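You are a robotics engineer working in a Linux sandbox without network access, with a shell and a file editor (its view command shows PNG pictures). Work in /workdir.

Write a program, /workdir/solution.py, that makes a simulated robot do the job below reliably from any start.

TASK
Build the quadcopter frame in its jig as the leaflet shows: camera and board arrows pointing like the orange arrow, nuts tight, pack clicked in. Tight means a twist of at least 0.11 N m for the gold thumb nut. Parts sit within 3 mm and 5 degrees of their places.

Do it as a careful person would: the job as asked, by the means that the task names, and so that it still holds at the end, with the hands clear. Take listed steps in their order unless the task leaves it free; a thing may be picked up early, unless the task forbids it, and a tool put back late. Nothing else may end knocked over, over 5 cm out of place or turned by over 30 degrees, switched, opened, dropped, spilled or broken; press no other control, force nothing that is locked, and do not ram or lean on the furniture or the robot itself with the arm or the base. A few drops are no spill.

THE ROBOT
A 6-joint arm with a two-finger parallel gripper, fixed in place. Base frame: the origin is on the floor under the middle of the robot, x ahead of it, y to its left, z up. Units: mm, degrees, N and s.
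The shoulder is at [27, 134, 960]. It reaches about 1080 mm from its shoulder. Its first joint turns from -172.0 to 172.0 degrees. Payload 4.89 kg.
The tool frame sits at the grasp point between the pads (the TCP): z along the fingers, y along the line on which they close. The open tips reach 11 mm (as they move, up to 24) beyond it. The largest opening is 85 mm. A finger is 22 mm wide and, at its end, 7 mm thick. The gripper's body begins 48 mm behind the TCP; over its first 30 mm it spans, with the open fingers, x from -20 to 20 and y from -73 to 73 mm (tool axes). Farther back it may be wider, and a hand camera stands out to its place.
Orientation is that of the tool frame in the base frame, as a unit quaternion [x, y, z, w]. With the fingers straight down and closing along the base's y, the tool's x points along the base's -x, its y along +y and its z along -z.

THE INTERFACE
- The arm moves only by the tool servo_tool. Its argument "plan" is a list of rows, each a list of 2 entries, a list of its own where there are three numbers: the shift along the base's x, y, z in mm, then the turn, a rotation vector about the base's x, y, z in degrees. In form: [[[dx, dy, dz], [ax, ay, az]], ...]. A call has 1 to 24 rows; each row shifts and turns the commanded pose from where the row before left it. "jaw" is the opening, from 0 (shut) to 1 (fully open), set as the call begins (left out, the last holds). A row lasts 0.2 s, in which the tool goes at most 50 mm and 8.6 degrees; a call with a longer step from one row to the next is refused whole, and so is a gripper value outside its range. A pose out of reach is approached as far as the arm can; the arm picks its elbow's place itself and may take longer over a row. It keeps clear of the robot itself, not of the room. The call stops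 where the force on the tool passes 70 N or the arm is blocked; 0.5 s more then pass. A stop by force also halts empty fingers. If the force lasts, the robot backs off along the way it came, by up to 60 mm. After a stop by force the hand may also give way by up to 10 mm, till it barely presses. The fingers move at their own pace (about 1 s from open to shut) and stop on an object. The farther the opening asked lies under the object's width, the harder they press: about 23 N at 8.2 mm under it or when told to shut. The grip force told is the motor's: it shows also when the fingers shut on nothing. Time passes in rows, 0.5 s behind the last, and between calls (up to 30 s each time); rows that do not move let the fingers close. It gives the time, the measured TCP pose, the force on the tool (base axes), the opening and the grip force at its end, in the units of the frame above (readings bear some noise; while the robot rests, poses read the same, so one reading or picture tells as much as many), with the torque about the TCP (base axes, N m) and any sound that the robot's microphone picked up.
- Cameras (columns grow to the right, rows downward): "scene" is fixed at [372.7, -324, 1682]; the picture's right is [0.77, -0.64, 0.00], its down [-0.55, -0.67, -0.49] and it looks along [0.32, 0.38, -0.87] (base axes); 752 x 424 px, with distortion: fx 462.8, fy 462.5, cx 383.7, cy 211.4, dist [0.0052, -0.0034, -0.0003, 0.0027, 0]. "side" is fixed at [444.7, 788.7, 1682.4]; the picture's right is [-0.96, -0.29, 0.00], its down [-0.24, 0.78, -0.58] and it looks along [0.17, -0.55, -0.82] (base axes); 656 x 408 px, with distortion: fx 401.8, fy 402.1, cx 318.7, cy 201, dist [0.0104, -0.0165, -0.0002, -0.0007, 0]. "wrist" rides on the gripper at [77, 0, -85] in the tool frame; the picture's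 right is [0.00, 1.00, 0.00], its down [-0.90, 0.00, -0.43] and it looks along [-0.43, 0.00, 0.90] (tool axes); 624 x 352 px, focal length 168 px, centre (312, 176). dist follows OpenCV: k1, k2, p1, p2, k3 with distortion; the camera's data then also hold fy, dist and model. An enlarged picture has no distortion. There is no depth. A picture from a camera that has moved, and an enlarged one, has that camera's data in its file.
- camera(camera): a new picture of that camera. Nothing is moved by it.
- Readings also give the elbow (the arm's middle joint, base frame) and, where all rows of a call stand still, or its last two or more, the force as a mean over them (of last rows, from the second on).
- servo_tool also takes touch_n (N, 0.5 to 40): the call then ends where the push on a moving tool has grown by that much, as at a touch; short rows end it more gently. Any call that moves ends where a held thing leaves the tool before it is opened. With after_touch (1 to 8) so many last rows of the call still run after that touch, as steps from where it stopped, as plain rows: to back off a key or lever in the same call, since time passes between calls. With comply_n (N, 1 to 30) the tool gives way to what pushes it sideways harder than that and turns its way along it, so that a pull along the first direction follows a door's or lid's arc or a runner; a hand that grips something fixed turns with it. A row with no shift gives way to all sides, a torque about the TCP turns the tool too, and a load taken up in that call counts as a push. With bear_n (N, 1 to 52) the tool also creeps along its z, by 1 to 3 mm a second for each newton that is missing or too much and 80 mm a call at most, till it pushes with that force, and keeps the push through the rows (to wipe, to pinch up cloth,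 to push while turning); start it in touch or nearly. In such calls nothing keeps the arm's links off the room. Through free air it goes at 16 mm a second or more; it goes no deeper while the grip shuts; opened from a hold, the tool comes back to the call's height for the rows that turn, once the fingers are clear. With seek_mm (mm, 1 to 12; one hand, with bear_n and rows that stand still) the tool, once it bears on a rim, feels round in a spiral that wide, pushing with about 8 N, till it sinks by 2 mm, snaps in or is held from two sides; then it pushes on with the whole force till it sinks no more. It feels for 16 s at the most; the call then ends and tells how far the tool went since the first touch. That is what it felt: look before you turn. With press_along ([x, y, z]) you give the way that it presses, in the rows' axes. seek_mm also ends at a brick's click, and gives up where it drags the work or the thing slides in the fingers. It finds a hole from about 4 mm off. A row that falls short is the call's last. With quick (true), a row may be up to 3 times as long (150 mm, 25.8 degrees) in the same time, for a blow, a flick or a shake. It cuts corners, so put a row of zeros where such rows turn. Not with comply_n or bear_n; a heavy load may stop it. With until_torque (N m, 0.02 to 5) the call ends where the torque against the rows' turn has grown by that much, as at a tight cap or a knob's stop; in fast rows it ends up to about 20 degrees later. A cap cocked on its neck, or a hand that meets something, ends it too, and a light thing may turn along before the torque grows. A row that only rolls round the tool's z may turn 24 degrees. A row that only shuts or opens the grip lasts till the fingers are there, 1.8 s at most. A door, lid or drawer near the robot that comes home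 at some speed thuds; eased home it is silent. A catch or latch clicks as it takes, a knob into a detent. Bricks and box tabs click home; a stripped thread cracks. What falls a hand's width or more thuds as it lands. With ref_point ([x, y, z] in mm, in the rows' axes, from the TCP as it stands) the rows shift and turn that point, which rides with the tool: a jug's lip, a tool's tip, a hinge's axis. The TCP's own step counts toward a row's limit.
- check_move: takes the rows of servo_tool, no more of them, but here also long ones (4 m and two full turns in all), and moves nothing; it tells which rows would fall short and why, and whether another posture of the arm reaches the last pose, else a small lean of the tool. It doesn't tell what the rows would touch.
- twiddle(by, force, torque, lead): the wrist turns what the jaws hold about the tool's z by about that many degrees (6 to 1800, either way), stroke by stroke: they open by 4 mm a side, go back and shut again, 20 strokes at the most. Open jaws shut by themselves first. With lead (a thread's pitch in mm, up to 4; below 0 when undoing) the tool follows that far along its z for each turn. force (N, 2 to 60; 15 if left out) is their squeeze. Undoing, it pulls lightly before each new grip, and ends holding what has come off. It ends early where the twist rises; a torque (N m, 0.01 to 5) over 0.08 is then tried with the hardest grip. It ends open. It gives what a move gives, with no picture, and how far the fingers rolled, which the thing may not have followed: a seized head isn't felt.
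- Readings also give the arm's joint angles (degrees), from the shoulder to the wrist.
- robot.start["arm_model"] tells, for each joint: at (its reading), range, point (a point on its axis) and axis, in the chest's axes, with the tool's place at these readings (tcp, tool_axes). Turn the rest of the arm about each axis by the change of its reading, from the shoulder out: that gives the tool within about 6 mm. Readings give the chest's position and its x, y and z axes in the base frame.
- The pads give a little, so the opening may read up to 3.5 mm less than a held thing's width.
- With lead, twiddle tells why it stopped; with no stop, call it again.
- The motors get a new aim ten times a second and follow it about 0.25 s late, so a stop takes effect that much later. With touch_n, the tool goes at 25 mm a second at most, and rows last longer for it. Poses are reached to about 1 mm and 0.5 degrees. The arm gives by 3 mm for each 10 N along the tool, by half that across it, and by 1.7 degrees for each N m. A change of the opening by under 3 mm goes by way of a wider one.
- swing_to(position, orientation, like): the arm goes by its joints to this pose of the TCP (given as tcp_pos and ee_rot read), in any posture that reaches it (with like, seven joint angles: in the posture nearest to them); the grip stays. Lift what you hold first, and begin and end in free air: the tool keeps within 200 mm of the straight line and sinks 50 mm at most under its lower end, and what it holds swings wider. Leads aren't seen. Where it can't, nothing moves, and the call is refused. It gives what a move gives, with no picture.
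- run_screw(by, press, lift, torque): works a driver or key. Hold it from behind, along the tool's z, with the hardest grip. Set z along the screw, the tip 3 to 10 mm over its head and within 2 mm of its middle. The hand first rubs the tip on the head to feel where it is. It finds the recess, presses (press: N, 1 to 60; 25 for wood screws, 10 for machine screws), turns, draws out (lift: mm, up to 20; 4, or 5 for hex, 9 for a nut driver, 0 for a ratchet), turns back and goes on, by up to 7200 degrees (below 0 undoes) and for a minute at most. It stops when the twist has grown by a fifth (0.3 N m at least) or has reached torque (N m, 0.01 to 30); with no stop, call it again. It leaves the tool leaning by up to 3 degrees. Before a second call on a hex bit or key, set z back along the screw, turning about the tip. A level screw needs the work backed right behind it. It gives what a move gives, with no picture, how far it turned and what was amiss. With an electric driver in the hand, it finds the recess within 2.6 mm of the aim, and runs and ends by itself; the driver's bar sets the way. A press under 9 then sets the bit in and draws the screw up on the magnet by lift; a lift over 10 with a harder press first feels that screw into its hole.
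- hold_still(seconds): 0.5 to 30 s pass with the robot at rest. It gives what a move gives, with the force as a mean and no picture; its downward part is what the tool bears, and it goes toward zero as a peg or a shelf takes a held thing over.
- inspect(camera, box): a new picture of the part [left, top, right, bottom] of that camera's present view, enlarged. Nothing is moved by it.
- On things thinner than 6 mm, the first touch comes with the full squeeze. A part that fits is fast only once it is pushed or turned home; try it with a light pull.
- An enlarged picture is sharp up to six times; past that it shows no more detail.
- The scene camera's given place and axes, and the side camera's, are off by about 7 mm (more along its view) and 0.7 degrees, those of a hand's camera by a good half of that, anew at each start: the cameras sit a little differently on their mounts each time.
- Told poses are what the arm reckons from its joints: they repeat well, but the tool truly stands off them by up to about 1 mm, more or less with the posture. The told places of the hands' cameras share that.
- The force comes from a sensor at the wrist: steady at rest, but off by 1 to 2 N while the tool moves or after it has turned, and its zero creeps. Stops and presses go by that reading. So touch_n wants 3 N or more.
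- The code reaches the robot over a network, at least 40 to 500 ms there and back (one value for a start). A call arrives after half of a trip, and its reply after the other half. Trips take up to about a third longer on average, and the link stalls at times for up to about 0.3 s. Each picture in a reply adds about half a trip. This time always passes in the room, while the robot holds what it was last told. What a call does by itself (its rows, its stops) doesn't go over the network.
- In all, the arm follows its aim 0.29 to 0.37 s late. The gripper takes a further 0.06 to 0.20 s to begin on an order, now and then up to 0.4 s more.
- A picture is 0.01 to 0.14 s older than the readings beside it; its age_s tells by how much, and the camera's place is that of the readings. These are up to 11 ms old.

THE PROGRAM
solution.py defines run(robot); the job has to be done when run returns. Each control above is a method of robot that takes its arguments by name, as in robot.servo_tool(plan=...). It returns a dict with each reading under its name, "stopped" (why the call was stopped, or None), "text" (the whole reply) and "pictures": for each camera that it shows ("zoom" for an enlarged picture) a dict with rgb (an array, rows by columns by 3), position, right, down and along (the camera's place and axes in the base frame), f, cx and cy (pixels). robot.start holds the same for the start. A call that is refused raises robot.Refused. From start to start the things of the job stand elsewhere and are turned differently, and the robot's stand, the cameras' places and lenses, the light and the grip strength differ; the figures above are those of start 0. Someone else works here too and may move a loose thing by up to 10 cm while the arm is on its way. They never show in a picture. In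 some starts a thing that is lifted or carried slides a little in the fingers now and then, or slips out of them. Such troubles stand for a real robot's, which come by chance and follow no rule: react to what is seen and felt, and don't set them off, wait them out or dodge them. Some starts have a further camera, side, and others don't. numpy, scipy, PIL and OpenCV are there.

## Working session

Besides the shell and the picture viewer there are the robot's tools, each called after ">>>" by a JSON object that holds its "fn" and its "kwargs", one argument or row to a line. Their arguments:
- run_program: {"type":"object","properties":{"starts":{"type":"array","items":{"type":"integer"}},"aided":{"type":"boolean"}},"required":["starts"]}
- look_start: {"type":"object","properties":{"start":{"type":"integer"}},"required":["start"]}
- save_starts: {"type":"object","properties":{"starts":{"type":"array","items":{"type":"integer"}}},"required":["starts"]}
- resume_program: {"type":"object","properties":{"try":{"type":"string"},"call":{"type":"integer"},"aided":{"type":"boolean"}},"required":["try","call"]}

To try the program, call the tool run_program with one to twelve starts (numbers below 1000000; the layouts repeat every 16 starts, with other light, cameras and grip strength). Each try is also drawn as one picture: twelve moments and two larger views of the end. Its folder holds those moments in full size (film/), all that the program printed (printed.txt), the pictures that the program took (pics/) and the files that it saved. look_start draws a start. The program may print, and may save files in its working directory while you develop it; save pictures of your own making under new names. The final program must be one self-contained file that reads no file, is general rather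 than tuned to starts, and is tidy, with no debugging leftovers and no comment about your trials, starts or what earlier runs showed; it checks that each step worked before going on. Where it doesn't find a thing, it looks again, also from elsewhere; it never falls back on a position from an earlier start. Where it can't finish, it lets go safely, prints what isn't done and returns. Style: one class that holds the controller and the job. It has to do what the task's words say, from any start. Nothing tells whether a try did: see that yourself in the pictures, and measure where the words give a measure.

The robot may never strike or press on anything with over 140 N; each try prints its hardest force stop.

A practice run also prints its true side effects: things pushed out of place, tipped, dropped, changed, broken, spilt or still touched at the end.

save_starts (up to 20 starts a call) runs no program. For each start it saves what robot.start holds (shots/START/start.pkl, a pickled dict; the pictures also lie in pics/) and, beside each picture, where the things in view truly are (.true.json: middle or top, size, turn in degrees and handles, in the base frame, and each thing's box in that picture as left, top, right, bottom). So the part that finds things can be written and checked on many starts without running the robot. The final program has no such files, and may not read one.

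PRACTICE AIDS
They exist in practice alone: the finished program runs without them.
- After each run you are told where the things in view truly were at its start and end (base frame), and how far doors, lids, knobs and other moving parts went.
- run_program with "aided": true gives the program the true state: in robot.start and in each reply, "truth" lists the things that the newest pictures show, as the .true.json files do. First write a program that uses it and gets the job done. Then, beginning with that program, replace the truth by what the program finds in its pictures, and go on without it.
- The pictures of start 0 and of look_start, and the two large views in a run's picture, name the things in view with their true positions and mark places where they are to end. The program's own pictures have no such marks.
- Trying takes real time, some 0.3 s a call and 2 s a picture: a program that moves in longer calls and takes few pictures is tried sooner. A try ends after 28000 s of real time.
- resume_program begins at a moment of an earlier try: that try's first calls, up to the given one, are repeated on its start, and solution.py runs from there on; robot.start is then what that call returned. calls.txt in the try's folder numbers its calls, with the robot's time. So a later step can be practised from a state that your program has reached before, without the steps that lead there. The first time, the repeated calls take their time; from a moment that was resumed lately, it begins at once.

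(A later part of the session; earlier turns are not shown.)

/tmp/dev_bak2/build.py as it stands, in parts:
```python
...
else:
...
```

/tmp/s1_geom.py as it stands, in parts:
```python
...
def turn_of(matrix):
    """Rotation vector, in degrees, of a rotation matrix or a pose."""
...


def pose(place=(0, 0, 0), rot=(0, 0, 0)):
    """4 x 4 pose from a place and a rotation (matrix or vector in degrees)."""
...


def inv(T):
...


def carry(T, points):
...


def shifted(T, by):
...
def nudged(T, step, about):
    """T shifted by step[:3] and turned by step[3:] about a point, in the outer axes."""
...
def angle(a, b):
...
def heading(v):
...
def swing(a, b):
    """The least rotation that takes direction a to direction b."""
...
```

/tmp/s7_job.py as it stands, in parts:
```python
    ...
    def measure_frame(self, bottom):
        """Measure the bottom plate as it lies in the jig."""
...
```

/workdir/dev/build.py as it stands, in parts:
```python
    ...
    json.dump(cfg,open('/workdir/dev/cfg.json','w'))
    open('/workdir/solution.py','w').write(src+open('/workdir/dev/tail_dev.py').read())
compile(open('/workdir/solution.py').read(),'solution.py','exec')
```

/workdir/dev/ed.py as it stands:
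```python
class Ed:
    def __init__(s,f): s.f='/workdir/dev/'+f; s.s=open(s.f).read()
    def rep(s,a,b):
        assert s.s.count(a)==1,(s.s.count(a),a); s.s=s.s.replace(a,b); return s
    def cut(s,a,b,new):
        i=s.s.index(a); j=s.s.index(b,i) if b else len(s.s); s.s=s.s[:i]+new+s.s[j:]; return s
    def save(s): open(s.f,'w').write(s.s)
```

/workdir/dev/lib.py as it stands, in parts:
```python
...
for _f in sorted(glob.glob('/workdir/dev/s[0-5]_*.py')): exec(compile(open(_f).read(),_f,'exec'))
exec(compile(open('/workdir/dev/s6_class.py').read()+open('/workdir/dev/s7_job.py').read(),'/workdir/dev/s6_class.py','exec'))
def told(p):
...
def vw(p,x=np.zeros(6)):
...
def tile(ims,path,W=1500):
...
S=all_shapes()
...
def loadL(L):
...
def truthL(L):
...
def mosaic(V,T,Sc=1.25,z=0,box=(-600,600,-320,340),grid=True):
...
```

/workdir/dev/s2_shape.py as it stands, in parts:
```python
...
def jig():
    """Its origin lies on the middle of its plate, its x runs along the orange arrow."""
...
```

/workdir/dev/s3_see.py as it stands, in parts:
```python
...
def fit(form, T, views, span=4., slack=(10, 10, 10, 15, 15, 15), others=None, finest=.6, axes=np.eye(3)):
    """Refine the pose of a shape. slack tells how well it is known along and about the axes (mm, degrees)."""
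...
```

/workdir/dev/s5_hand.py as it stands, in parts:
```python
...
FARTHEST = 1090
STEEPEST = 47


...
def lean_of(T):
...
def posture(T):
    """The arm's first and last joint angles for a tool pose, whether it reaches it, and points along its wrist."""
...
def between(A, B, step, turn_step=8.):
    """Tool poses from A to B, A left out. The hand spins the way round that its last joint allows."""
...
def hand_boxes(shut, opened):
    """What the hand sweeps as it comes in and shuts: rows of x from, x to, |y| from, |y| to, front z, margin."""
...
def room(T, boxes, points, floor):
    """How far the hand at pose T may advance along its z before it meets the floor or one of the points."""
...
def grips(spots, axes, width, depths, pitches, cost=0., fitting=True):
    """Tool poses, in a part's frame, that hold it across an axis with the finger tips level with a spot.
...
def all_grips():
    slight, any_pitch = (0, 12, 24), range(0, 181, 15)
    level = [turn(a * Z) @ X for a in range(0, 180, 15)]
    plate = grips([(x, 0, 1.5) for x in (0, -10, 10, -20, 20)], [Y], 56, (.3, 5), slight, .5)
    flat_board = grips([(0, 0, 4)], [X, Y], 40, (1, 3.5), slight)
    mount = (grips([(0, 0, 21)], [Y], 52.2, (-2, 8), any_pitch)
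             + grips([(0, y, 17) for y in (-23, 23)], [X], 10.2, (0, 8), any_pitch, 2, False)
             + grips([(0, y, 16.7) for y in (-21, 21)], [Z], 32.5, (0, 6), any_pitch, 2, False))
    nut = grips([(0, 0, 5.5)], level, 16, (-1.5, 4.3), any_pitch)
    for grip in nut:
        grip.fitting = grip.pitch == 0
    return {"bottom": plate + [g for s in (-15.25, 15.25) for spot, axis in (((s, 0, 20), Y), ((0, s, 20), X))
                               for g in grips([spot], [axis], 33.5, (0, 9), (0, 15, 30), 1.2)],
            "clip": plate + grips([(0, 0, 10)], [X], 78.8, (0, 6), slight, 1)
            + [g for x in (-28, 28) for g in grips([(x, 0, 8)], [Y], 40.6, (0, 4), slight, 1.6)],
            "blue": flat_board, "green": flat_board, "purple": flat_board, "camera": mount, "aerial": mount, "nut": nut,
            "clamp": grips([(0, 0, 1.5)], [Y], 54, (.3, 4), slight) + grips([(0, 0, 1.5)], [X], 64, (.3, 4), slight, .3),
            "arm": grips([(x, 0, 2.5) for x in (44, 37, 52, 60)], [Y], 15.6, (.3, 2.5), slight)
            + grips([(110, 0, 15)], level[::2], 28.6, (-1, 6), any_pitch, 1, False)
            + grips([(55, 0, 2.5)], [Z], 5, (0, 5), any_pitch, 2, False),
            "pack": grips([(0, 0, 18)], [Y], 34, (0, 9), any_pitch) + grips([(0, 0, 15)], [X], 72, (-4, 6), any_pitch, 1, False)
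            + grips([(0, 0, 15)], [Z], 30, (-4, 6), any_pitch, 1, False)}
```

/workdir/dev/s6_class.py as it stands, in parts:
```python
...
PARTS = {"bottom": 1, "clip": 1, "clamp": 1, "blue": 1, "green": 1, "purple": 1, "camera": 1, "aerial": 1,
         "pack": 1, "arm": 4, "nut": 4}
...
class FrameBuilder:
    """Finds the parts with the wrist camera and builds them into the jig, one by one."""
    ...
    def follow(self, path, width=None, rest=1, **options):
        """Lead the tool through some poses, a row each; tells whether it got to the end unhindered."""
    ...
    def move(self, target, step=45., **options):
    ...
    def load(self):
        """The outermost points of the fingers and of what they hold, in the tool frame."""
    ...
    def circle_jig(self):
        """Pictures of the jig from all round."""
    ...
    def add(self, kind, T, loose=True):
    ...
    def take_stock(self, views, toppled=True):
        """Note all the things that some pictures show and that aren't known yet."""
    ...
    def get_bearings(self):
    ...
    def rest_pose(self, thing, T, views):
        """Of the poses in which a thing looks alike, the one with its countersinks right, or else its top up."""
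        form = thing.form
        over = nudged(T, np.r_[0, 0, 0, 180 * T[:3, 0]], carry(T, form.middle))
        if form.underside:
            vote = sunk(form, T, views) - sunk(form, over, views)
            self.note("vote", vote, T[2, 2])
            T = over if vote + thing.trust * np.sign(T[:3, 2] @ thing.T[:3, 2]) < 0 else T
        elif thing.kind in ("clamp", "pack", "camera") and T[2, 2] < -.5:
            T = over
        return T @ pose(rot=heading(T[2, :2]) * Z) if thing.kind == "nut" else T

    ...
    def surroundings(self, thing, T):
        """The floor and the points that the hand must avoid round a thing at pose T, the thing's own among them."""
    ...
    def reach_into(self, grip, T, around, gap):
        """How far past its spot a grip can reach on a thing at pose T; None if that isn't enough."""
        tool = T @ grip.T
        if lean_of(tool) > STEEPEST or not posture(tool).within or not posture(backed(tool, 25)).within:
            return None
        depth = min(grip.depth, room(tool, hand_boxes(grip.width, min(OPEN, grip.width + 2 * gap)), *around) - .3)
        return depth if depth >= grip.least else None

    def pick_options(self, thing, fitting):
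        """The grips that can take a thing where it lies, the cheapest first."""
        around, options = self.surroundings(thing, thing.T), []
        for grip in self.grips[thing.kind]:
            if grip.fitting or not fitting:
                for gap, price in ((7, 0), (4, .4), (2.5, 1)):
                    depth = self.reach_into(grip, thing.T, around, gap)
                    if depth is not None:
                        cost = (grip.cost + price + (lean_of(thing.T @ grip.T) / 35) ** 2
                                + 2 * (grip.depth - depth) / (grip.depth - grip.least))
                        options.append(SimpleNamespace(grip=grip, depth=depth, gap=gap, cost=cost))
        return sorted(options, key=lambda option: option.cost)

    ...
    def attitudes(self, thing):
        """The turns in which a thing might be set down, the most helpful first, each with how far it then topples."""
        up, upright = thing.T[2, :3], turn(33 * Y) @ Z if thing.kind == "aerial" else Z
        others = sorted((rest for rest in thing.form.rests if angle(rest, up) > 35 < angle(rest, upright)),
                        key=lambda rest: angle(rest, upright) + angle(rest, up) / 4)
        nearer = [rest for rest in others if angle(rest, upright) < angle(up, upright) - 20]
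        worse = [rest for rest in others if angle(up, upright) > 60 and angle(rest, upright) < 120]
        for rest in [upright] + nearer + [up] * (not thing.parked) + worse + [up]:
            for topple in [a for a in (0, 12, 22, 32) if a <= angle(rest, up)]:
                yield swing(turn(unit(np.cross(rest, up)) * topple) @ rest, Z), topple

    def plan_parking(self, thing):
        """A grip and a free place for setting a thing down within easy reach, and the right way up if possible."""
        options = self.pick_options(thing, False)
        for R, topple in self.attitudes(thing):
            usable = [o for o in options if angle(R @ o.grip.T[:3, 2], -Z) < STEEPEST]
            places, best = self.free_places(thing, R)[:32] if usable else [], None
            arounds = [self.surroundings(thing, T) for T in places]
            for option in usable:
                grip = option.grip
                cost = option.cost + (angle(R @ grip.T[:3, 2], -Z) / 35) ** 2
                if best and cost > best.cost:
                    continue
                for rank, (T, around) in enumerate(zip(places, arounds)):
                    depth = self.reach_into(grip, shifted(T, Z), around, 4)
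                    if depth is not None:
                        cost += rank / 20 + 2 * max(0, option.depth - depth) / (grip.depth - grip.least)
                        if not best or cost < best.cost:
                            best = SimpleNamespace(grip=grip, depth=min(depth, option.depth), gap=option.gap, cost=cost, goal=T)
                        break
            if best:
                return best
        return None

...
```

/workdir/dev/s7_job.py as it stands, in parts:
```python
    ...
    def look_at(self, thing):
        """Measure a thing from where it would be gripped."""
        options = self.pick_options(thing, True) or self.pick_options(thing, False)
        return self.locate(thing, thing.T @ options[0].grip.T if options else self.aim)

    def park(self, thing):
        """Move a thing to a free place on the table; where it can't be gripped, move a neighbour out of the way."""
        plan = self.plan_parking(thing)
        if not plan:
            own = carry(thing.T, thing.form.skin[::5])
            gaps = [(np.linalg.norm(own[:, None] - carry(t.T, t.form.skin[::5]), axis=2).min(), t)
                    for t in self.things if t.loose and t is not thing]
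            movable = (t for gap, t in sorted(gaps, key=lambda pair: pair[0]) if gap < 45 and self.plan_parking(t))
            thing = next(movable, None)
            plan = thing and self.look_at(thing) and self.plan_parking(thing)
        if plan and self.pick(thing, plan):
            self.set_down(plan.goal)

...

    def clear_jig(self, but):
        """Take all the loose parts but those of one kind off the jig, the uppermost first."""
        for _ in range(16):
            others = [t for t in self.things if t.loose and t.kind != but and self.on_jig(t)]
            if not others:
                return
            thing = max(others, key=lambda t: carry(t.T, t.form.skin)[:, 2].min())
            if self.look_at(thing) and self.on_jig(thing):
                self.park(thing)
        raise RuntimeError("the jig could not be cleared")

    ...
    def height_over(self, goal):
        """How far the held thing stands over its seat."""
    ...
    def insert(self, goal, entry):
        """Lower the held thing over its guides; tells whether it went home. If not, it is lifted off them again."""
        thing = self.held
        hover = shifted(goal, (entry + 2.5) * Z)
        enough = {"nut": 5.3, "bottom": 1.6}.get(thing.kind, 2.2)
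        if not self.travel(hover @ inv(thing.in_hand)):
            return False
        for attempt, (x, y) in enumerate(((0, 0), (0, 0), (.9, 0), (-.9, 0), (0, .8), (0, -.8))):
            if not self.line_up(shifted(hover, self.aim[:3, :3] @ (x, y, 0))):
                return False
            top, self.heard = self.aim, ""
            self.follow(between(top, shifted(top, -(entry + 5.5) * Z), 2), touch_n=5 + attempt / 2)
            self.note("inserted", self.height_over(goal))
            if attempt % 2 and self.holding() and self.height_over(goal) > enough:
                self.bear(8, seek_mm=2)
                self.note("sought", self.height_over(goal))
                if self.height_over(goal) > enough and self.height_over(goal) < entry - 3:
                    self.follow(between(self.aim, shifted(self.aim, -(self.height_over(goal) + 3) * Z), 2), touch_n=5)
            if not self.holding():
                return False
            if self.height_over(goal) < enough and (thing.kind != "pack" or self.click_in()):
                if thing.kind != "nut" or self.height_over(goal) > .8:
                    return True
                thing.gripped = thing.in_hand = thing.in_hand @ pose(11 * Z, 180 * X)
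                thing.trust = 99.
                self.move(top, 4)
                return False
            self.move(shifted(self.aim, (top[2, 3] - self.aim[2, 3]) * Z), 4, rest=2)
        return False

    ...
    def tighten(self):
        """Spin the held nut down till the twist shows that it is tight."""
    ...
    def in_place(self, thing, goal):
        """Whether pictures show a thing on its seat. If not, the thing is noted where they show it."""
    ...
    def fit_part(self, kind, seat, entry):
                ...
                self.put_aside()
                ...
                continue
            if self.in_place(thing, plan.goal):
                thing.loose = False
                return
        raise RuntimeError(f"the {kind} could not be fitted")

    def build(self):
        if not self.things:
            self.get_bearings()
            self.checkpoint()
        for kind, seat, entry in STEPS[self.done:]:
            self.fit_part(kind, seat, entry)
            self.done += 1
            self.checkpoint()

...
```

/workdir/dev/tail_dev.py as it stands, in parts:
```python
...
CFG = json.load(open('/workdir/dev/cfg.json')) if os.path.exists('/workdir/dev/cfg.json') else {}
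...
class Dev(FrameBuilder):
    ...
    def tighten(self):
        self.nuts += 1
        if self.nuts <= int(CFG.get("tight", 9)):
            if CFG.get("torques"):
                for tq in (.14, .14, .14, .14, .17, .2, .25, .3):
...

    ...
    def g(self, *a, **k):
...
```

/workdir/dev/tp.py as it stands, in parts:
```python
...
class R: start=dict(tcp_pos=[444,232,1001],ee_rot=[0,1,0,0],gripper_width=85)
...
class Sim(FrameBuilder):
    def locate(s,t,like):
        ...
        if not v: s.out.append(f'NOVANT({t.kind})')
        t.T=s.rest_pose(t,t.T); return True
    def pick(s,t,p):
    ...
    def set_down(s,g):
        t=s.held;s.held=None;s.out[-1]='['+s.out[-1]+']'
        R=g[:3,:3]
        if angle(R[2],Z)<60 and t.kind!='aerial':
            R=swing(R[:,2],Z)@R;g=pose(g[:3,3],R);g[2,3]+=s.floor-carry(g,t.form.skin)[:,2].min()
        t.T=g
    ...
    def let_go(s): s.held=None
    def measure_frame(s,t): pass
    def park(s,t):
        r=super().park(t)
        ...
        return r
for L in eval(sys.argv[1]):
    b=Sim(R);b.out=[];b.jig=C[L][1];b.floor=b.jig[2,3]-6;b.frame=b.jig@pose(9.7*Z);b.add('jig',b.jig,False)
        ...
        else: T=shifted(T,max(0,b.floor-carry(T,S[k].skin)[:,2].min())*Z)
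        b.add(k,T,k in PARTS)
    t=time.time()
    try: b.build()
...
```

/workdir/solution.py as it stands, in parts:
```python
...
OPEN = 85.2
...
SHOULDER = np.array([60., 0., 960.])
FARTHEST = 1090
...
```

```bash
cd /workdir/dev; python - <<'E'
exec(open('ed.py').read())
e=Ed('s6_class.py')
e.rep('''        form = thing.form
        over = nudged''','''        form = thing.form
        if thing.kind == "nut" and abs(T[2, 2]) > .975:
            level = nudged(T, np.r_[0, 0, 0, turn_of(swing(T[:3, 2], T[2, 2] * Z))], carry(T, form.middle))
            T = fit(form, level, views, 1.5, (3, 3, 3, .1, .1, .1)).T
        over = nudged''').save()
e=Ed('s7_job.py')
e.rep('''                if self.height_over(goal) > enough and self.height_over(goal) < entry - 3:
                    self.follow(between(self.aim, shifted(self.aim, -(self.height_over(goal) + 3) * Z), 2), touch_n=5)
''','')
e.rep('self.height_over(goal) > .8:','self.height_over(goal) > 1:')
e.rep('''            if self.in_place(thing, plan.goal):
                thing.loose = False
''','''            if self.in_place(thing, plan.goal) or kind in ("nut", "pack"):
                thing.loose = False
''')
e.save()
s=open('tp.py').read()
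s=s.replace("t.T=s.rest_pose(t,t.T); return True","t.T=s.rest_pose(t,t.T,[]); return True")
s=s.replace("    def measure_frame(s,t): pass\n","    def in_place(s,t,g): t.T=g; return True\n    def tighten(s): s.held=None; return True\n    def move(s,*a,**k): return True\n")
s=s.replace("t=s.held;s.held=None;s.out[-1]","t=s.held;t.parked=True;s.held=None;s.out[-1]")
s=s[:s.index("    def park(")]+'''    def plan_parking(s,t):
        r=super().plan_parking(t)
        if not r: s.out.append(f'NOPARK({t.kind})')
        return r
'''+s[s.index("for L in eval"):]
s=s.replace("        b.add(k,T,k in PARTS)\n","        if k in PARTS and np.linalg.norm((T[:3,3]-SHOULDER)[:2])>FARTHEST: print('skip',k,T[:3,3]); continue\n        b.add(k,T,k in PARTS)\n")
s=s.replace("        if angle(R[2],Z)<60 and t.kind!='aerial':\n            R=swing(R[:,2],Z)@R;","        if True:\n            up=min(t.form.rests,key=lambda u:angle(u,R[2]));R=swing(R@up,Z)@R;")
s=s.replace("g=pose(g[:3,3],R);","g=pose(carry(g,t.form.middle)-R@t.form.middle,R);")
open('tp.py','w').write(s)
E
(OMP_NUM_THREADS=1 python tp.py "range(0,8)" > /tmp/o1 2>&1 &  OMP_NUM_THREADS=1 python tp.py "range(8,16)" > /tmp/o2 2>&1; wait); cat /tmp/o1 /tmp/o2
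```

```text
0 [nut] [aer/p30/l9/d6.7] bot/l17 arm arm arm/l12/d0.9 [arm/p15/l14] arm cla blu gre pur aer/l35 [cam/p30/l30] cam cli/l18 nut nut nut nut pac 8s
skip nut [985.94 607.08 765.23]
Traceback (most recent call last):
  File "/workdir/dev/tp.py", line 35, in <module>
    try: b.build()
         ~~~~~~~^^
  File "/workdir/dev/s6_class.py", line 724, in build
  File "/workdir/dev/s6_class.py", line 692, in fit_part
  File "/workdir/dev/s6_class.py", line 554, in loose_ones
  File "/workdir/dev/s6_class.py", line 201, in survey
    views += self.view_of(carry(self.jig, (x, y, 0)), heading(self.jig[:3, 1]), slant, height, max(0, slant - 10), 141)
             ~~~~~~~~~~~~^^^^^^^^^^^^^^^^^^^^^^^^^^^^^^^^^^^^^^^^^^^^^^^^^^^^^^^^^^^^^^^^^^^^^^^^^^^^^^^^^^^^^^^^^^^^^^
  File "/workdir/dev/s6_class.py", line 152, in view_of
    self.travel(target)
    ~~~~~~~~~~~^^^^^^^^
  File "/workdir/dev/s6_class.py", line 114, in travel
    if self.follow(self.route(target), width):
       ~~~~~~~~~~~^^^^^^^^^^^^^^^^^^^^^^^^^^^
  File "/workdir/dev/s6_class.py", line 54, in follow
    reply = self.call("servo_tool", plan=plan, **options)
  File "/workdir/dev/s6_class.py", line 36, in call
    reply = getattr(self.robot, name)(**arguments)
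            ~~~~~~~^^^^^^^^^^^^^^^^^^
AttributeError: type object 'R' has no attribute 'servo_tool'
skip nut [1026.94  667.75  764.81]
Traceback (most recent call last):
  File "/workdir/dev/tp.py", line 35, in <module>
    try: b.build()
         ~~~~~~~^^
  File "/workdir/dev/s6_class.py", line 724, in build
  File "/workdir/dev/s6_class.py", line 692, in fit_part
  File "/workdir/dev/s6_class.py", line 554, in loose_ones
  File "/workdir/dev/s6_class.py", line 201, in survey
    views += self.view_of(carry(self.jig, (x, y, 0)), heading(self.jig[:3, 1]), slant, height, max(0, slant - 10), 141)
             ~~~~~~~~~~~~^^^^^^^^^^^^^^^^^^^^^^^^^^^^^^^^^^^^^^^^^^^^^^^^^^^^^^^^^^^^^^^^^^^^^^^^^^^^^^^^^^^^^^^^^^^^^^
  File "/workdir/dev/s6_class.py", line 152, in view_of
    self.travel(target)
    ~~~~~~~~~~~^^^^^^^^
  File "/workdir/dev/s6_class.py", line 114, in travel
    if self.follow(self.route(target), width):
       ~~~~~~~~~~~^^^^^^^^^^^^^^^^^^^^^^^^^^^
  File "/workdir/dev/s6_class.py", line 54, in follow
    reply = self.call("servo_tool", plan=plan, **options)
  File "/workdir/dev/s6_class.py", line 36, in call
    reply = getattr(self.robot, name)(**arguments)
            ~~~~~~~^^^^^^^^^^^^^^^^^^
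AttributeError: type object 'R' has no attribute 'servo_tool'
```

```bash
cd /workdir/dev; python - <<'E'
exec(open('/workdir/dev/lib.py').read())
for L in range(16):
    W=pickle.load(open(f'world{L}.pkl','rb'));tr=truthL(L);out=[];used=set()
    for k,T in W:
        if k in PARTS and k!='pack':
            c=carry(T,S[k].middle);d=[np.linalg.norm((c-t['centre'])[:2]) if t['kind']==k else 999 for t in tr]
            if min(d)>25: print(L,'phantom',k,c); continue
            used.add(int(np.argmin(d)))
        out.append((k,T))
    for i,t in enumerate(tr):
        if i not in used and t['kind']=='nut' and sum(k=='nut' for k,_ in out)<4:
            print(L,'add',t['kind'],t['centre'],t['size']); out.append(('nut',pose(np.array(t['centre'])-[0,0,5.5])))
    pickle.dump(out,open(f'world{L}.pkl','wb'))
    print(L,{k:sum(a==k for a,_ in out) for k in PARTS if sum(a==k for a,_ in out)!=PARTS[k]})
E
(OMP_NUM_THREADS=1 python tp.py "range(1,8)" > /tmp/o1 2>&1 &  OMP_NUM_THREADS=1 python tp.py "range(8,16)" > /tmp/o2 2>&1; wait); cat /tmp/o1 /tmp/o2 | cut -c1-400
```

```text
0 {}
1 phantom nut [982.29 611.19 765.31]
1 add nut [637.0, -305.0, 751.0] [16.0, 16.0, 11.0]
1 {}
2 phantom arm [467.69 -65.34 764.25]
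2 {'arm': 3}
3 {}
4 {}
5 phantom nut [1034.9   764.63  766.37]
5 add nut [696.0, 234.0, 751.0] [16.0, 16.0, 11.0]
5 {}
6 {}
7 {}
8 phantom nut [1030.6   663.65  764.76]
8 add nut [719.0, -71.0, 747.0] [16.0, 16.0, 11.0]
8 {}
9 phantom nut [980.94 712.33 762.76]
9 add nut [872.0, -315.0, 747.0] [16.0, 16.0, 11.0]
9 {}
10 {}
11 phantom clip [656.76 178.73 753.35]
11 phantom bottom [790.38  23.63 780.72]
11 {'bottom': 0, 'clip': 0}
12 {}
13 {}
14 {}
15 phantom nut [1084.23  663.33  763.38]
15 add nut [971.0, -228.0, 747.0] [16.0, 16.0, 11.0]
15 {}
1 [arm] bot arm arm arm/d1.5 arm/l29/g4 cla blu gre pur [aer/p75/l42/d0.2] aer/l35/d6.1 cam cli nut nut nut [nut/p15/l15/d3.2] nut pac 10s
Traceback (most recent call last):
  File "/workdir/dev/tp.py", line 35, in <module>
    try: b.build()
         ~~~~~~~^^
  File "/workdir/dev/s6_class.py", line 724, in build
  File "/workdir/dev/s6_class.py", line 692, in fit_part
  File "/workdir/dev/s6_class.py", line 554, in loose_ones
  File "/workdir/dev/s6_class.py", line 201, in survey
    views += self.view_of(carry(self.jig, (x, y, 0)), heading(self.jig[:3, 1]), slant, height, max(0, slant - 10), 141)
             ~~~~~~~~~~~~^^^^^^^^^^^^^^^^^^^^^^^^^^^^^^^^^^^^^^^^^^^^^^^^^^^^^^^^^^^^^^^^^^^^^^^^^^^^^^^^^^^^^^^^^^^^^^
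  File "/workdir/dev/s6_class.py", line 152, in view_of
    self.travel(target)
    ~~~~~~~~~~~^^^^^^^^
  File "/workdir/dev/s6_class.py", line 114, in travel
    if self.follow(self.route(target), width):
       ~~~~~~~~~~~^^^^^^^^^^^^^^^^^^^^^^^^^^^
  File "/workdir/dev/s6_class.py", line 54, in follow
    reply = self.call("servo_tool", plan=plan, **options)
  File "/workdir/dev/s6_class.py", line 36, in call
    reply = getattr(self.robot, name)(**arguments)
            ~~~~~~~^^^^^^^^^^^^^^^^^^
AttributeError: type object 'R' has no attribute 'servo_tool'
8 [arm] [nut] bot/l9 arm arm arm/l21/d0.8 arm/p12/l9/d0.4 cla blu gre pur aer/l33 cam cli/l9 nut nut nut [nut/p15/l15/d2.1] nut pac 8s
9 [arm] [aer/p30/l9/d6.7] bot arm arm arm/l13 [arm/p15/l12] arm cla blu gre pur aer/l35 cam/p30/l29 cli nut nut nut/d0.5 nut/d-0.1 pac 8s
10 [nut] [arm] bot arm arm [arm/p60/l34/d3.8] arm [arm/p15/l12] arm cla blu gre pur aer/l33 cam cli/l9 nut nut nut/l23/g4/d-0.7 [nut/p15/d3.2] nut pac 8s
Traceback (most recent call last):
  File "/workdir/dev/tp.py", line 35, in <module>
    try: b.build()
         ~~~~~~~^^
  File "/workdir/dev/s6_class.py", line 724, in build
  File "/workdir/dev/s6_class.py", line 692, in fit_part
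  File "/workdir/dev/s6_class.py", line 554, in loose_ones
  File "/workdir/dev/s6_class.py", line 201, in survey
    views += self.view_of(carry(self.jig, (x, y, 0)), heading(self.jig[:3, 1]), slant, height, max(0, slant - 10), 141)
             ~~~~~~~~~~~~^^^^^^^^^^^^^^^^^^^^^^^^^^^^^^^^^^^^^^^^^^^^^^^^^^^^^^^^^^^^^^^^^^^^^^^^^^^^^^^^^^^^^^^^^^^^^^
  File "/workdir/dev/s6_class.py", line 152, in view_of
    self.travel(target)
    ~~~~~~~~~~~^^^^^^^^
  File "/workdir/dev/s6_class.py", line 114, in travel
    if self.follow(self.route(target), width):
       ~~~~~~~~~~~^^^^^^^^^^^^^^^^^^^^^^^^^^^
  File "/workdir/dev/s6_class.py", line 54, in follow
    reply = self.call("servo_tool", plan=plan, **options)
  File "/workdir/dev/s6_class.py", line 36, in call
    reply = getattr(self.robot, name)(**arguments)
            ~~~~~~~^^^^^^^^^^^^^^^^^^
AttributeError: type object 'R' has no attribute 'servo_tool'
```

```bash
cd /workdir/dev; cp /tmp/dev_bak2/world2.pkl /tmp/dev_bak2/world11.pkl .; (OMP_NUM_THREADS=1 python tp.py "range(2,8)" > /tmp/o1 2>&1 &  OMP_NUM_THREADS=1 python tp.py "range(11,16)" > /tmp/o2 2>&1; wait); cat /tmp/o1 /tmp/o2 | cut -c1-400; python - <<'E'
exec(open('/workdir/dev/lib.py').read())
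for L in (2,11):
    print([(t['kind'],t['centre']) for t in truthL(L) if t['kind'] in ('arm','clip','bottom')])
    print([(k,carry(T,S[k].middle).round()) for k,T in pickle.load(open(f'world{L}.pkl','rb')) if k in ('arm','clip','bottom')])
E
```

```text
2 [arm] [nut] [arm] bot/d3.9 arm arm arm/l15 [arm/p60/l29/d2.9] arm cla blu gre pur aer/l33 cam cli/l12 nut nut nut nut/l20 pac 8s
3 [arm/p15] [nut] [cam] [nut/p30/l8/d-0.8] bot arm arm [arm/p60/l32/d3.8] arm [arm/p15/l15] arm cla blu gre pur NOPARK(aerial) ERR the aerial could not be fitted 8s
4 [nut] [arm] [cli] bot arm arm/l13 [arm/p30/l29] arm [arm/p15] arm cla blu gre pur aer/l32 cam cli nut nut nut [nut/p75/l19/g4/d3.3] nut pac 10s
5 NOPARK(nut) [bot/p15] [nut] [cli/l11] [cam] bot arm arm [arm/p30/l26] arm [arm] arm cla blu gre pur aer/l33 cam cli nut nut nut nut/d-0.9 [pac/p15] pac 12s
6 bot arm arm [arm/p12/l11/d0.9] arm [arm/p15/l15] arm cla blu gre pur aer/l33 cam cli/l10 nut nut [nut/p15/l15/d2.1] nut [nut/p105/l15] [nut/p45/l45/d1.0] nut pac 9s
7 [nut] [aer/p30/l11] [arm] bot/l24 arm [arm/p15] arm arm/p12/l12/d0.4 [arm/p75] [arm/p60/l41/d1.2] arm cla blu gre pur aer/l35 cam cli nut nut nut nut/l25/d2.8 pac 9s
11 bot arm/l9 arm arm/l9 [arm/p15/l10] arm cla blu gre/p12/l12 pur aer/p30/l10 cam cli nut nut nut [nut/p15/l15/d2.1] nut NOPARK(pack) ERR the pack could not be fitted 8s
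12 [nut] bot/l23 arm arm/l14 [arm/p60/l33/d3.8] arm [arm] arm cla blu gre pur aer/l38 cam cli nut nut nut/g4 nut/l32/d3.4 [pac/p30/l22] pac 9s
13 [arm] [arm] [nut] bot arm arm arm arm cla blu gre pur aer/l36 cam cli nut nut nut/l28 [nut/p30/l30/d-0.4] nut pac/p30/l31/d1.6 8s
14 bot arm arm/g4 [arm/l13] arm [arm] arm cla blu gre pur [aer/p60/l27] aer/l35 cam cli nut nut nut/l21 nut/l29 pac/p30/l22/d7.7 7s
15 [nut] [cli/l19] [cam/d6.6] [arm/p15] bot arm [arm/p30/l22/d5.1] arm [arm] arm [arm] arm cla blu gre/p12/l12 pur aer/l33 cam cli nut nut [nut/p30/l30/d-0.4] nut [nut/p15/l15/g2.5/d-1.4] nut pac 12s
[('bottom', [567.0, 252.0, 767.0]), ('arm', [709.0, 452.0, 779.0]), ('arm', [858.0, 349.0, 765.0]), ('arm', [787.0, 45.0, 765.0]), ('arm', [780.0, 194.0, 772.0]), ('clip', [578.0, -167.0, 764.0])]
[('clip', array([ 578., -166.,  763.])), ('bottom', array([566., 253., 765.])), ('arm', array([786.,  46., 766.])), ('arm', array([468., -65., 764.])), ('arm', array([708., 453., 779.])), ('arm', array([779., 195., 772.]))]
[('bottom', [656.0, 178.0, 769.0]), ('arm', [909.0, 406.0, 766.0]), ('arm', [814.0, 377.0, 774.0]), ('arm', [759.0, 254.0, 770.0]), ('arm', [919.0, 200.0, 765.0]), ('clip', [790.0, 23.0, 765.0])]
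[('clip', array([657., 179., 753.])), ('bottom', array([790.,  24., 781.])), ('arm', array([909., 407., 767.])), ('arm', array([919., 201., 766.])), ('arm', array([814., 378., 774.])), ('arm', array([759., 255., 771.]))]
```

```bash
cd /workdir/dev; cat > t11.py <<'E'
exec(open('/workdir/dev/lib.py').read())
C=pickle.load(open('calibs.pkl','rb'))
def world(L):
    b=FrameBuilder(_R);b.jig=C[L][1];b.floor=b.jig[2,3]-6;b.frame=b.jig@pose(9.7*Z);b.add('jig',b.jig,False)
    for k,T in pickle.load(open(f'world{L}.pkl','rb')):
        if k not in PARTS: T=shifted(T,(b.floor+(0 if k=='leaflet' else 6)-T[2,3])*Z)
        else: T=shifted(T,max(0,b.floor-carry(T,S[k].skin)[:,2].min())*Z)
        b.add(k,T,k in PARTS)
    return b
ims=[]
for L,kind in ((3,'aerial'),(11,'pack'),(5,'nut')):
    b=world(L)
    for t in [t for t in b.things if t.kind==kind]:
        c=carry(t.T,t.form.middle);print(L,kind,c,'dist',np.linalg.norm((c-SHOULDER)[:2]).round(),'heading out',heading(c-SHOULDER),'x',t.T[:3,0],'z',t.T[:3,2],len(b.pick_options(t,False)))
        if kind=='nut' and b.pick_options(t,False): continue
        ar=b.surroundings(t,t.T)
        for g in b.grips[kind]:
            T=t.T@g.T
            if lean_of(T)<62 and posture(T).stretch<830: print('   w',g.width,'pitch',g.pitch,'lean %.0f'%lean_of(T),'stretch %.0f last %.0f'%(posture(T).stretch,posture(T).last),'room %.1f'%room(T,hand_boxes(g.width,min(OPEN,g.width+5)),*ar),'least',g.least)
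        loc=carry(inv(b.jig),c)
        V=[vw(p,C[L][0]) for p in loadL(L) if p.get('tag')=='survey']
        ims.append(mosaic(V,b.jig,2,0,(int(loc[0])-110,int(loc[0])+110,int(loc[1])-110,int(loc[1])+110),False))
tile(ims,'/tmp/a.png')
E
python t11.py 2>&1 | cut -c1-200 | head -70
```

```text
3 aerial [1045.35 -312.34  750.04] dist 1034.0 heading out -17.58783076523515 x [-0.45 -0.67  0.59] z [0.4  0.44 0.8 ] 0
   w 10.2 pitch 45 lean 52 stretch 803 last 170 room 12.2 least 0
   w 10.2 pitch 45 lean 52 stretch 803 last -10 room 12.2 least 0
   w 32.5 pitch 45 lean 62 stretch 743 last 45 room -25.0 least 0
   w 32.5 pitch 30 lean 57 stretch 765 last 34 room -8.7 least 0
   w 32.5 pitch 15 lean 54 stretch 803 last 17 room -5.4 least 0
   w 32.5 pitch 15 lean 54 stretch 803 last -163 room -5.4 least 0
   w 32.5 pitch 30 lean 57 stretch 765 last -146 room -8.7 least 0
   w 32.5 pitch 45 lean 62 stretch 743 last -135 room -25.0 least 0
   w 32.5 pitch 45 lean 62 stretch 784 last 45 room -31.8 least 0
   w 32.5 pitch 30 lean 57 stretch 807 last 34 room -14.5 least 0
   w 32.5 pitch 30 lean 57 stretch 807 last -146 room -14.5 least 0
   w 32.5 pitch 45 lean 62 stretch 784 last -135 room -31.8 least 0
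11 pack [1018.07 -358.89  756.38] dist 1023.0 heading out -20.535753126973688 x [ 0.86  0.51 -0.01] z [-0.01  0.03  1.  ] 0
   w 34 pitch 60 lean 60 stretch 805 last -56 room -96.7 least 0
   w 34 pitch 45 lean 45 stretch 810 last -61 room -0.9 least 0
   w 34 pitch 45 lean 45 stretch 810 last 119 room -0.9 least 0
   w 34 pitch 60 lean 60 stretch 805 last 124 room -8.4 least 0
   w 72 pitch 45 lean 47 stretch 804 last 28 room -36.5 least -4
   w 72 pitch 30 lean 32 stretch 823 last 32 room 11.5 least -4
   w 72 pitch 30 lean 32 stretch 823 last -148 room 11.5 least -4
   w 72 pitch 45 lean 47 stretch 804 last -152 room 10.4 least -4
5 nut [761.34 -52.92 751.54] dist 703.0 heading out -4.315030208624706 x [0.22 0.98 0.01] z [-0.01 -0.    1.  ] 258
5 nut [ 721.27 -237.99  751.72] dist 703.0 heading out -19.79368491537136 x [-0.61 -0.79 -0.01] z [-0.01 -0.    1.  ] 330
5 nut [707.28  10.91 745.38] dist 647.0 heading out 0.9652567420573314 x [-1. -0. -0.] z [-0.    0.02  1.  ] 134
5 nut [696. 234. 751.] dist 678.0 heading out 20.199806621434103 x [1. 0. 0.] z [0. 0. 1.] 0
   w 16 pitch 60 lean 60 stretch 697 last 135 room -137.5 least -1.5
   w 16 pitch 45 lean 45 stretch 659 last 122 room -28.5 least -1.5
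   w 16 pitch 30 lean 30 stretch 625 last 112 room -29.5 least -1.5
   w 16 pitch 15 lean 15 stretch 595 last 105 room -45.4 least -1.5
   w 16 pitch 0 lean 0 stretch 567 last 99 room -54.3 least -1.5
   w 16 pitch 15 lean 15 stretch 546 last 93 room -52.0 least -1.5
   w 16 pitch 30 lean 30 stretch 531 last 87 room -18.2 least -1.5
   w 16 pitch 45 lean 45 stretch 525 last 79 room -19.1 least -1.5
   w 16 pitch 60 lean 60 stretch 529 last 67 room -33.1 least -1.5
   w 16 pitch 60 lean 60 stretch 529 last -113 room -61.1 least -1.5
   w 16 pitch 45 lean 45 stretch 525 last -101 room -33.0 least -1.5
   w 16 pitch 30 lean 30 stretch 531 last -93 room -18.2 least -1.5
   w 16 pitch 15 lean 15 stretch 546 last -87 room -52.0 least -1.5
   w 16 pitch 0 lean 0 stretch 567 last -81 room -54.3 least -1.5
   w 16 pitch 15 lean 15 stretch 595 last -75 room -45.4 least -1.5
   w 16 pitch 30 lean 30 stretch 625 last -68 room -29.5 least -1.5
   w 16 pitch 45 lean 45 stretch 659 last -58 room -28.5 least -1.5
   w 16 pitch 60 lean 60 stretch 697 last -45 room -29.0 least -1.5
   w 16 pitch 60 lean 60 stretch 631 last 115 room -58.1 least -1.5
   w 16 pitch 45 lean 45 stretch 609 last 104 room -33.3 least -1.5
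   w 16 pitch 30 lean 30 stretch 590 last 96 room -34.7 least -1.5
   w 16 pitch 15 lean 15 stretch 576 last 90 room -53.3 least -1.5
   w 16 pitch 0 lean 0 stretch 567 last 84 room -54.3 least -1.5
   w 16 pitch 15 lean 15 stretch 564 last 78 room -18.6 least -1.5
   w 16 pitch 30 lean 30 stretch 568 last 70 room -14.7 least -1.5
   w 16 pitch 45 lean 45 stretch 580 last 60 room -21.3 least -1.5
   w 16 pitch 60 lean 60 stretch 603 last 47 room -33.4 least -1.5
   w 16 pitch 60 lean 60 stretch 603 last -133 room -61.9 least -1.5
   w 16 pitch 45 lean 45 stretch 580 last -120 room -27.9 least -1.5
   w 16 pitch 30 lean 30 stretch 568 last -110 room -14.7 least -1.5
   w 16 pitch 15 lean 15 stretch 564 last -102 room -18.6 least -1.5
   w 16 pitch 0 lean 0 stretch 567 last -96 room -54.3 least -1.5
   w 16 pitch 15 lean 15 stretch 576 last -90 room -53.3 least -1.5
   w 16 pitch 30 lean 30 stretch 590 last -84 room -34.7 least -1.5
   w 16 pitch 45 lean 45 stretch 609 last -76 room -33.3 least -1.5
   w 16 pitch 60 lean 60 stretch 631 last -65 room -46.2 least -1.5
   w 16 pitch 60 lean 60 stretch 570 last 87 room -74.9 least -1.5
   w 16 pitch 45 lean 45 stretch 560 last 83 room -37.6 least -1.5
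   w 16 pitch 30 lean 30 stretch 555 last 79 room -18.5 least -1.5
   w 16 pitch 15 lean 15 stretch 558 last 74 room -54.1 least -1.5
   w 16 pitch 0 lean 0 stretch 567 last 69 room -54.3 least -1.5
   w 16 pitch 15 lean 15 stretch 584 last 63 room -17.8 least -1.5
   w 16 pitch 30 lean 30 stretch 606 last 55 room -13.9 least -1.5
   w 16 pitch 45 lean 45 stretch 635 last 45 room -19.9 least -1.5
```

View /tmp/a.png

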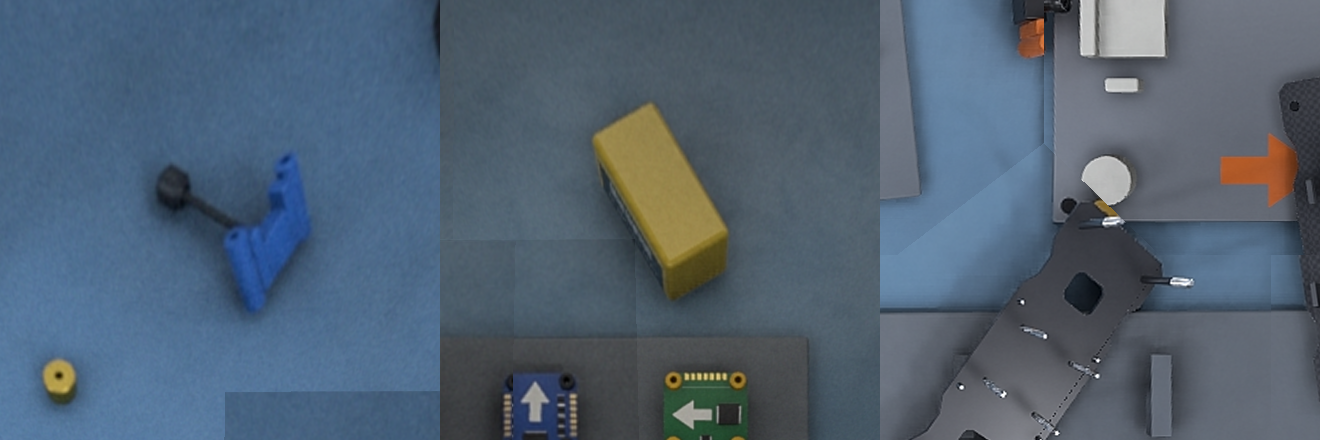

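```bash
cd /workdir/dev; python - <<'E'
exec(open('ed.py').read())
e=Ed('s5_hand.py')
e.rep('STEEPEST = 47\n','STEEP, STEEPEST = 47, 60\n')
e.rep('''    slight, any_pitch = (0, 12, 24), range(0, 181, 15)''','''    slight, any_pitch = (0, 12, 24, 40, 55), range(0, 181, 15)''')
e.rep('''            + grips([(0, 0, 15)], [Z], 30, (-4, 6), any_pitch, 1, False)}''','''            + grips([(x, 0, 15) for x in (0, -20, 20)], [Z], 30, (-4, 6), any_pitch, 1, False)
            + [g for x in (-20, 20) for g in grips([(x, 0, 17)], [Y], 34, (0, 9), any_pitch, 1.2, False)]}''')
e.save()
e=Ed('s6_class.py')
e.rep('''    def pick_options(self, thing, fitting):''','''    def pick_options(self, thing, fitting, steepest=STEEP):''')
e.rep('''            if grip.fitting or not fitting:
''','''            if (grip.fitting or not fitting) and lean_of(thing.T @ grip.T) < steepest:
''')
e.rep('''        if lean_of(tool) > STEEPEST or not posture(tool).within''','''        if not posture(tool).within''')
e.rep('''        options = self.pick_options(thing, False)
        for R, topple in self.attitudes(thing):
            usable = [o for o in options if angle(R @ o.grip.T[:3, 2], -Z) < STEEPEST]''','''        options = self.pick_options(thing, False) or self.pick_options(thing, False, STEEPEST)
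        for R in self.attitudes(thing):
            usable = [o for o in options if angle(R @ o.grip.T[:3, 2], -Z) < STEEP]''')
e.rep('''the most helpful first, each with how far it then topples."""''','''the most helpful first; from some it topples the last bit."""''')
e.rep('''@ rest, Z), topple''','''@ rest, Z)''')
e.save()
e=Ed('s7_job.py')
e.rep('''self.pick_options(thing, True) or self.pick_options(thing, False)''','''self.pick_options(thing, True) or self.pick_options(thing, False, STEEPEST)''')
e.rep('''            self.get_bearings()
''','''            self.get_bearings()
            if any(map(self.missing, PARTS)):
                self.clear_jig()
                self.take_stock(self.circle_jig())
''')
e.rep('def clear_jig(self, but):','def clear_jig(self, but=None):')
e.save()
e=Ed('tail_dev.py')
e.rep('''        if self.nuts <= int(CFG.get("tight", 9)):
            if CFG.get("torques"):''','''        special = CFG.get("torques") and abs(self.jig[:2, 3] - (745, 150)).max() < 4 and self.nuts == 1
        if self.nuts <= int(CFG.get("tight", 9)) or special:
            self.skipped = False
            if special:''')
e.save()
E
(OMP_NUM_THREADS=1 python tp.py "[3,7,12]" > /tmp/o1 2>&1 &  OMP_NUM_THREADS=1 python tp.py "[11,0,14]" > /tmp/o2 2>&1; wait); cat /tmp/o1 /tmp/o2 | cut -c1-400; python build.py tight=0 torques=1
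```

```text
3 [arm/p15] [nut] [cam] [nut/p30/l8/d-0.8] bot arm arm [arm/p60/l32/d3.8] arm [arm/p15/l15] arm cla blu gre pur NOPARK(aerial) ERR the aerial could not be fitted 8s
7 [nut] [aer/p30/l11] [arm] bot/l24 arm [arm/p15] arm arm/p12/l12/d0.4 [arm/p75] [arm/p60/l41/d1.2] arm cla blu gre pur aer/l35 cam cli nut nut nut nut/l25/d2.8 pac 9s
12 [nut] bot/l23 arm arm/l14 [arm/p60/l33/d3.8] arm [arm] arm cla blu gre pur aer/l38 cam cli nut nut nut/g4 nut/l32/d3.4 [pac/p30/l22] pac 8s
11 bot arm/l9 arm arm/l9 [arm/p15/l10] arm cla blu gre/p12/l12 pur aer/p30/l10 cam cli nut nut nut [nut/p15/l15/d2.1] nut [pac/p45/l45] pac 7s
0 [nut] [aer/p30/l9/d6.7] bot/l17 arm arm arm/l12/d0.9 [arm/p15/l14] arm cla blu gre pur aer/l35 [cam/p30/l30] cam cli/l18 nut nut nut nut pac 8s
14 bot arm arm/g4 [arm/l13] arm [arm] arm cla blu gre pur [aer/p60/l27] aer/l35 cam cli nut nut nut/l21 nut/l29 pac/p30/l22/d7.7 7s
```

```bash
cd /workdir/dev; python - <<'E'
exec(open('ed.py').read())
e=Ed('s6_class.py')
e.rep('''if angle(R @ o.grip.T[:3, 2], -Z) < STEEP]''','''if angle(R @ o.grip.T[:3, 2], -Z) < max(STEEP, lean_of(thing.T @ o.grip.T) + 5)]''')
e.save()
E
python tp.py "[3]"; python build.py tight=0 torques=1
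```

```text
3 [arm/p15] [nut] [cam] [nut/p30/l8/d-0.8] bot arm arm [arm/p60/l32/d3.8] arm [arm/p15/l15] arm cla blu gre pur [aer/p45/l52/d4.2] aer/l35 cam cli/l29 nut nut [nut/p15/l15/d2.1] nut nut/l24 pac 11s
```

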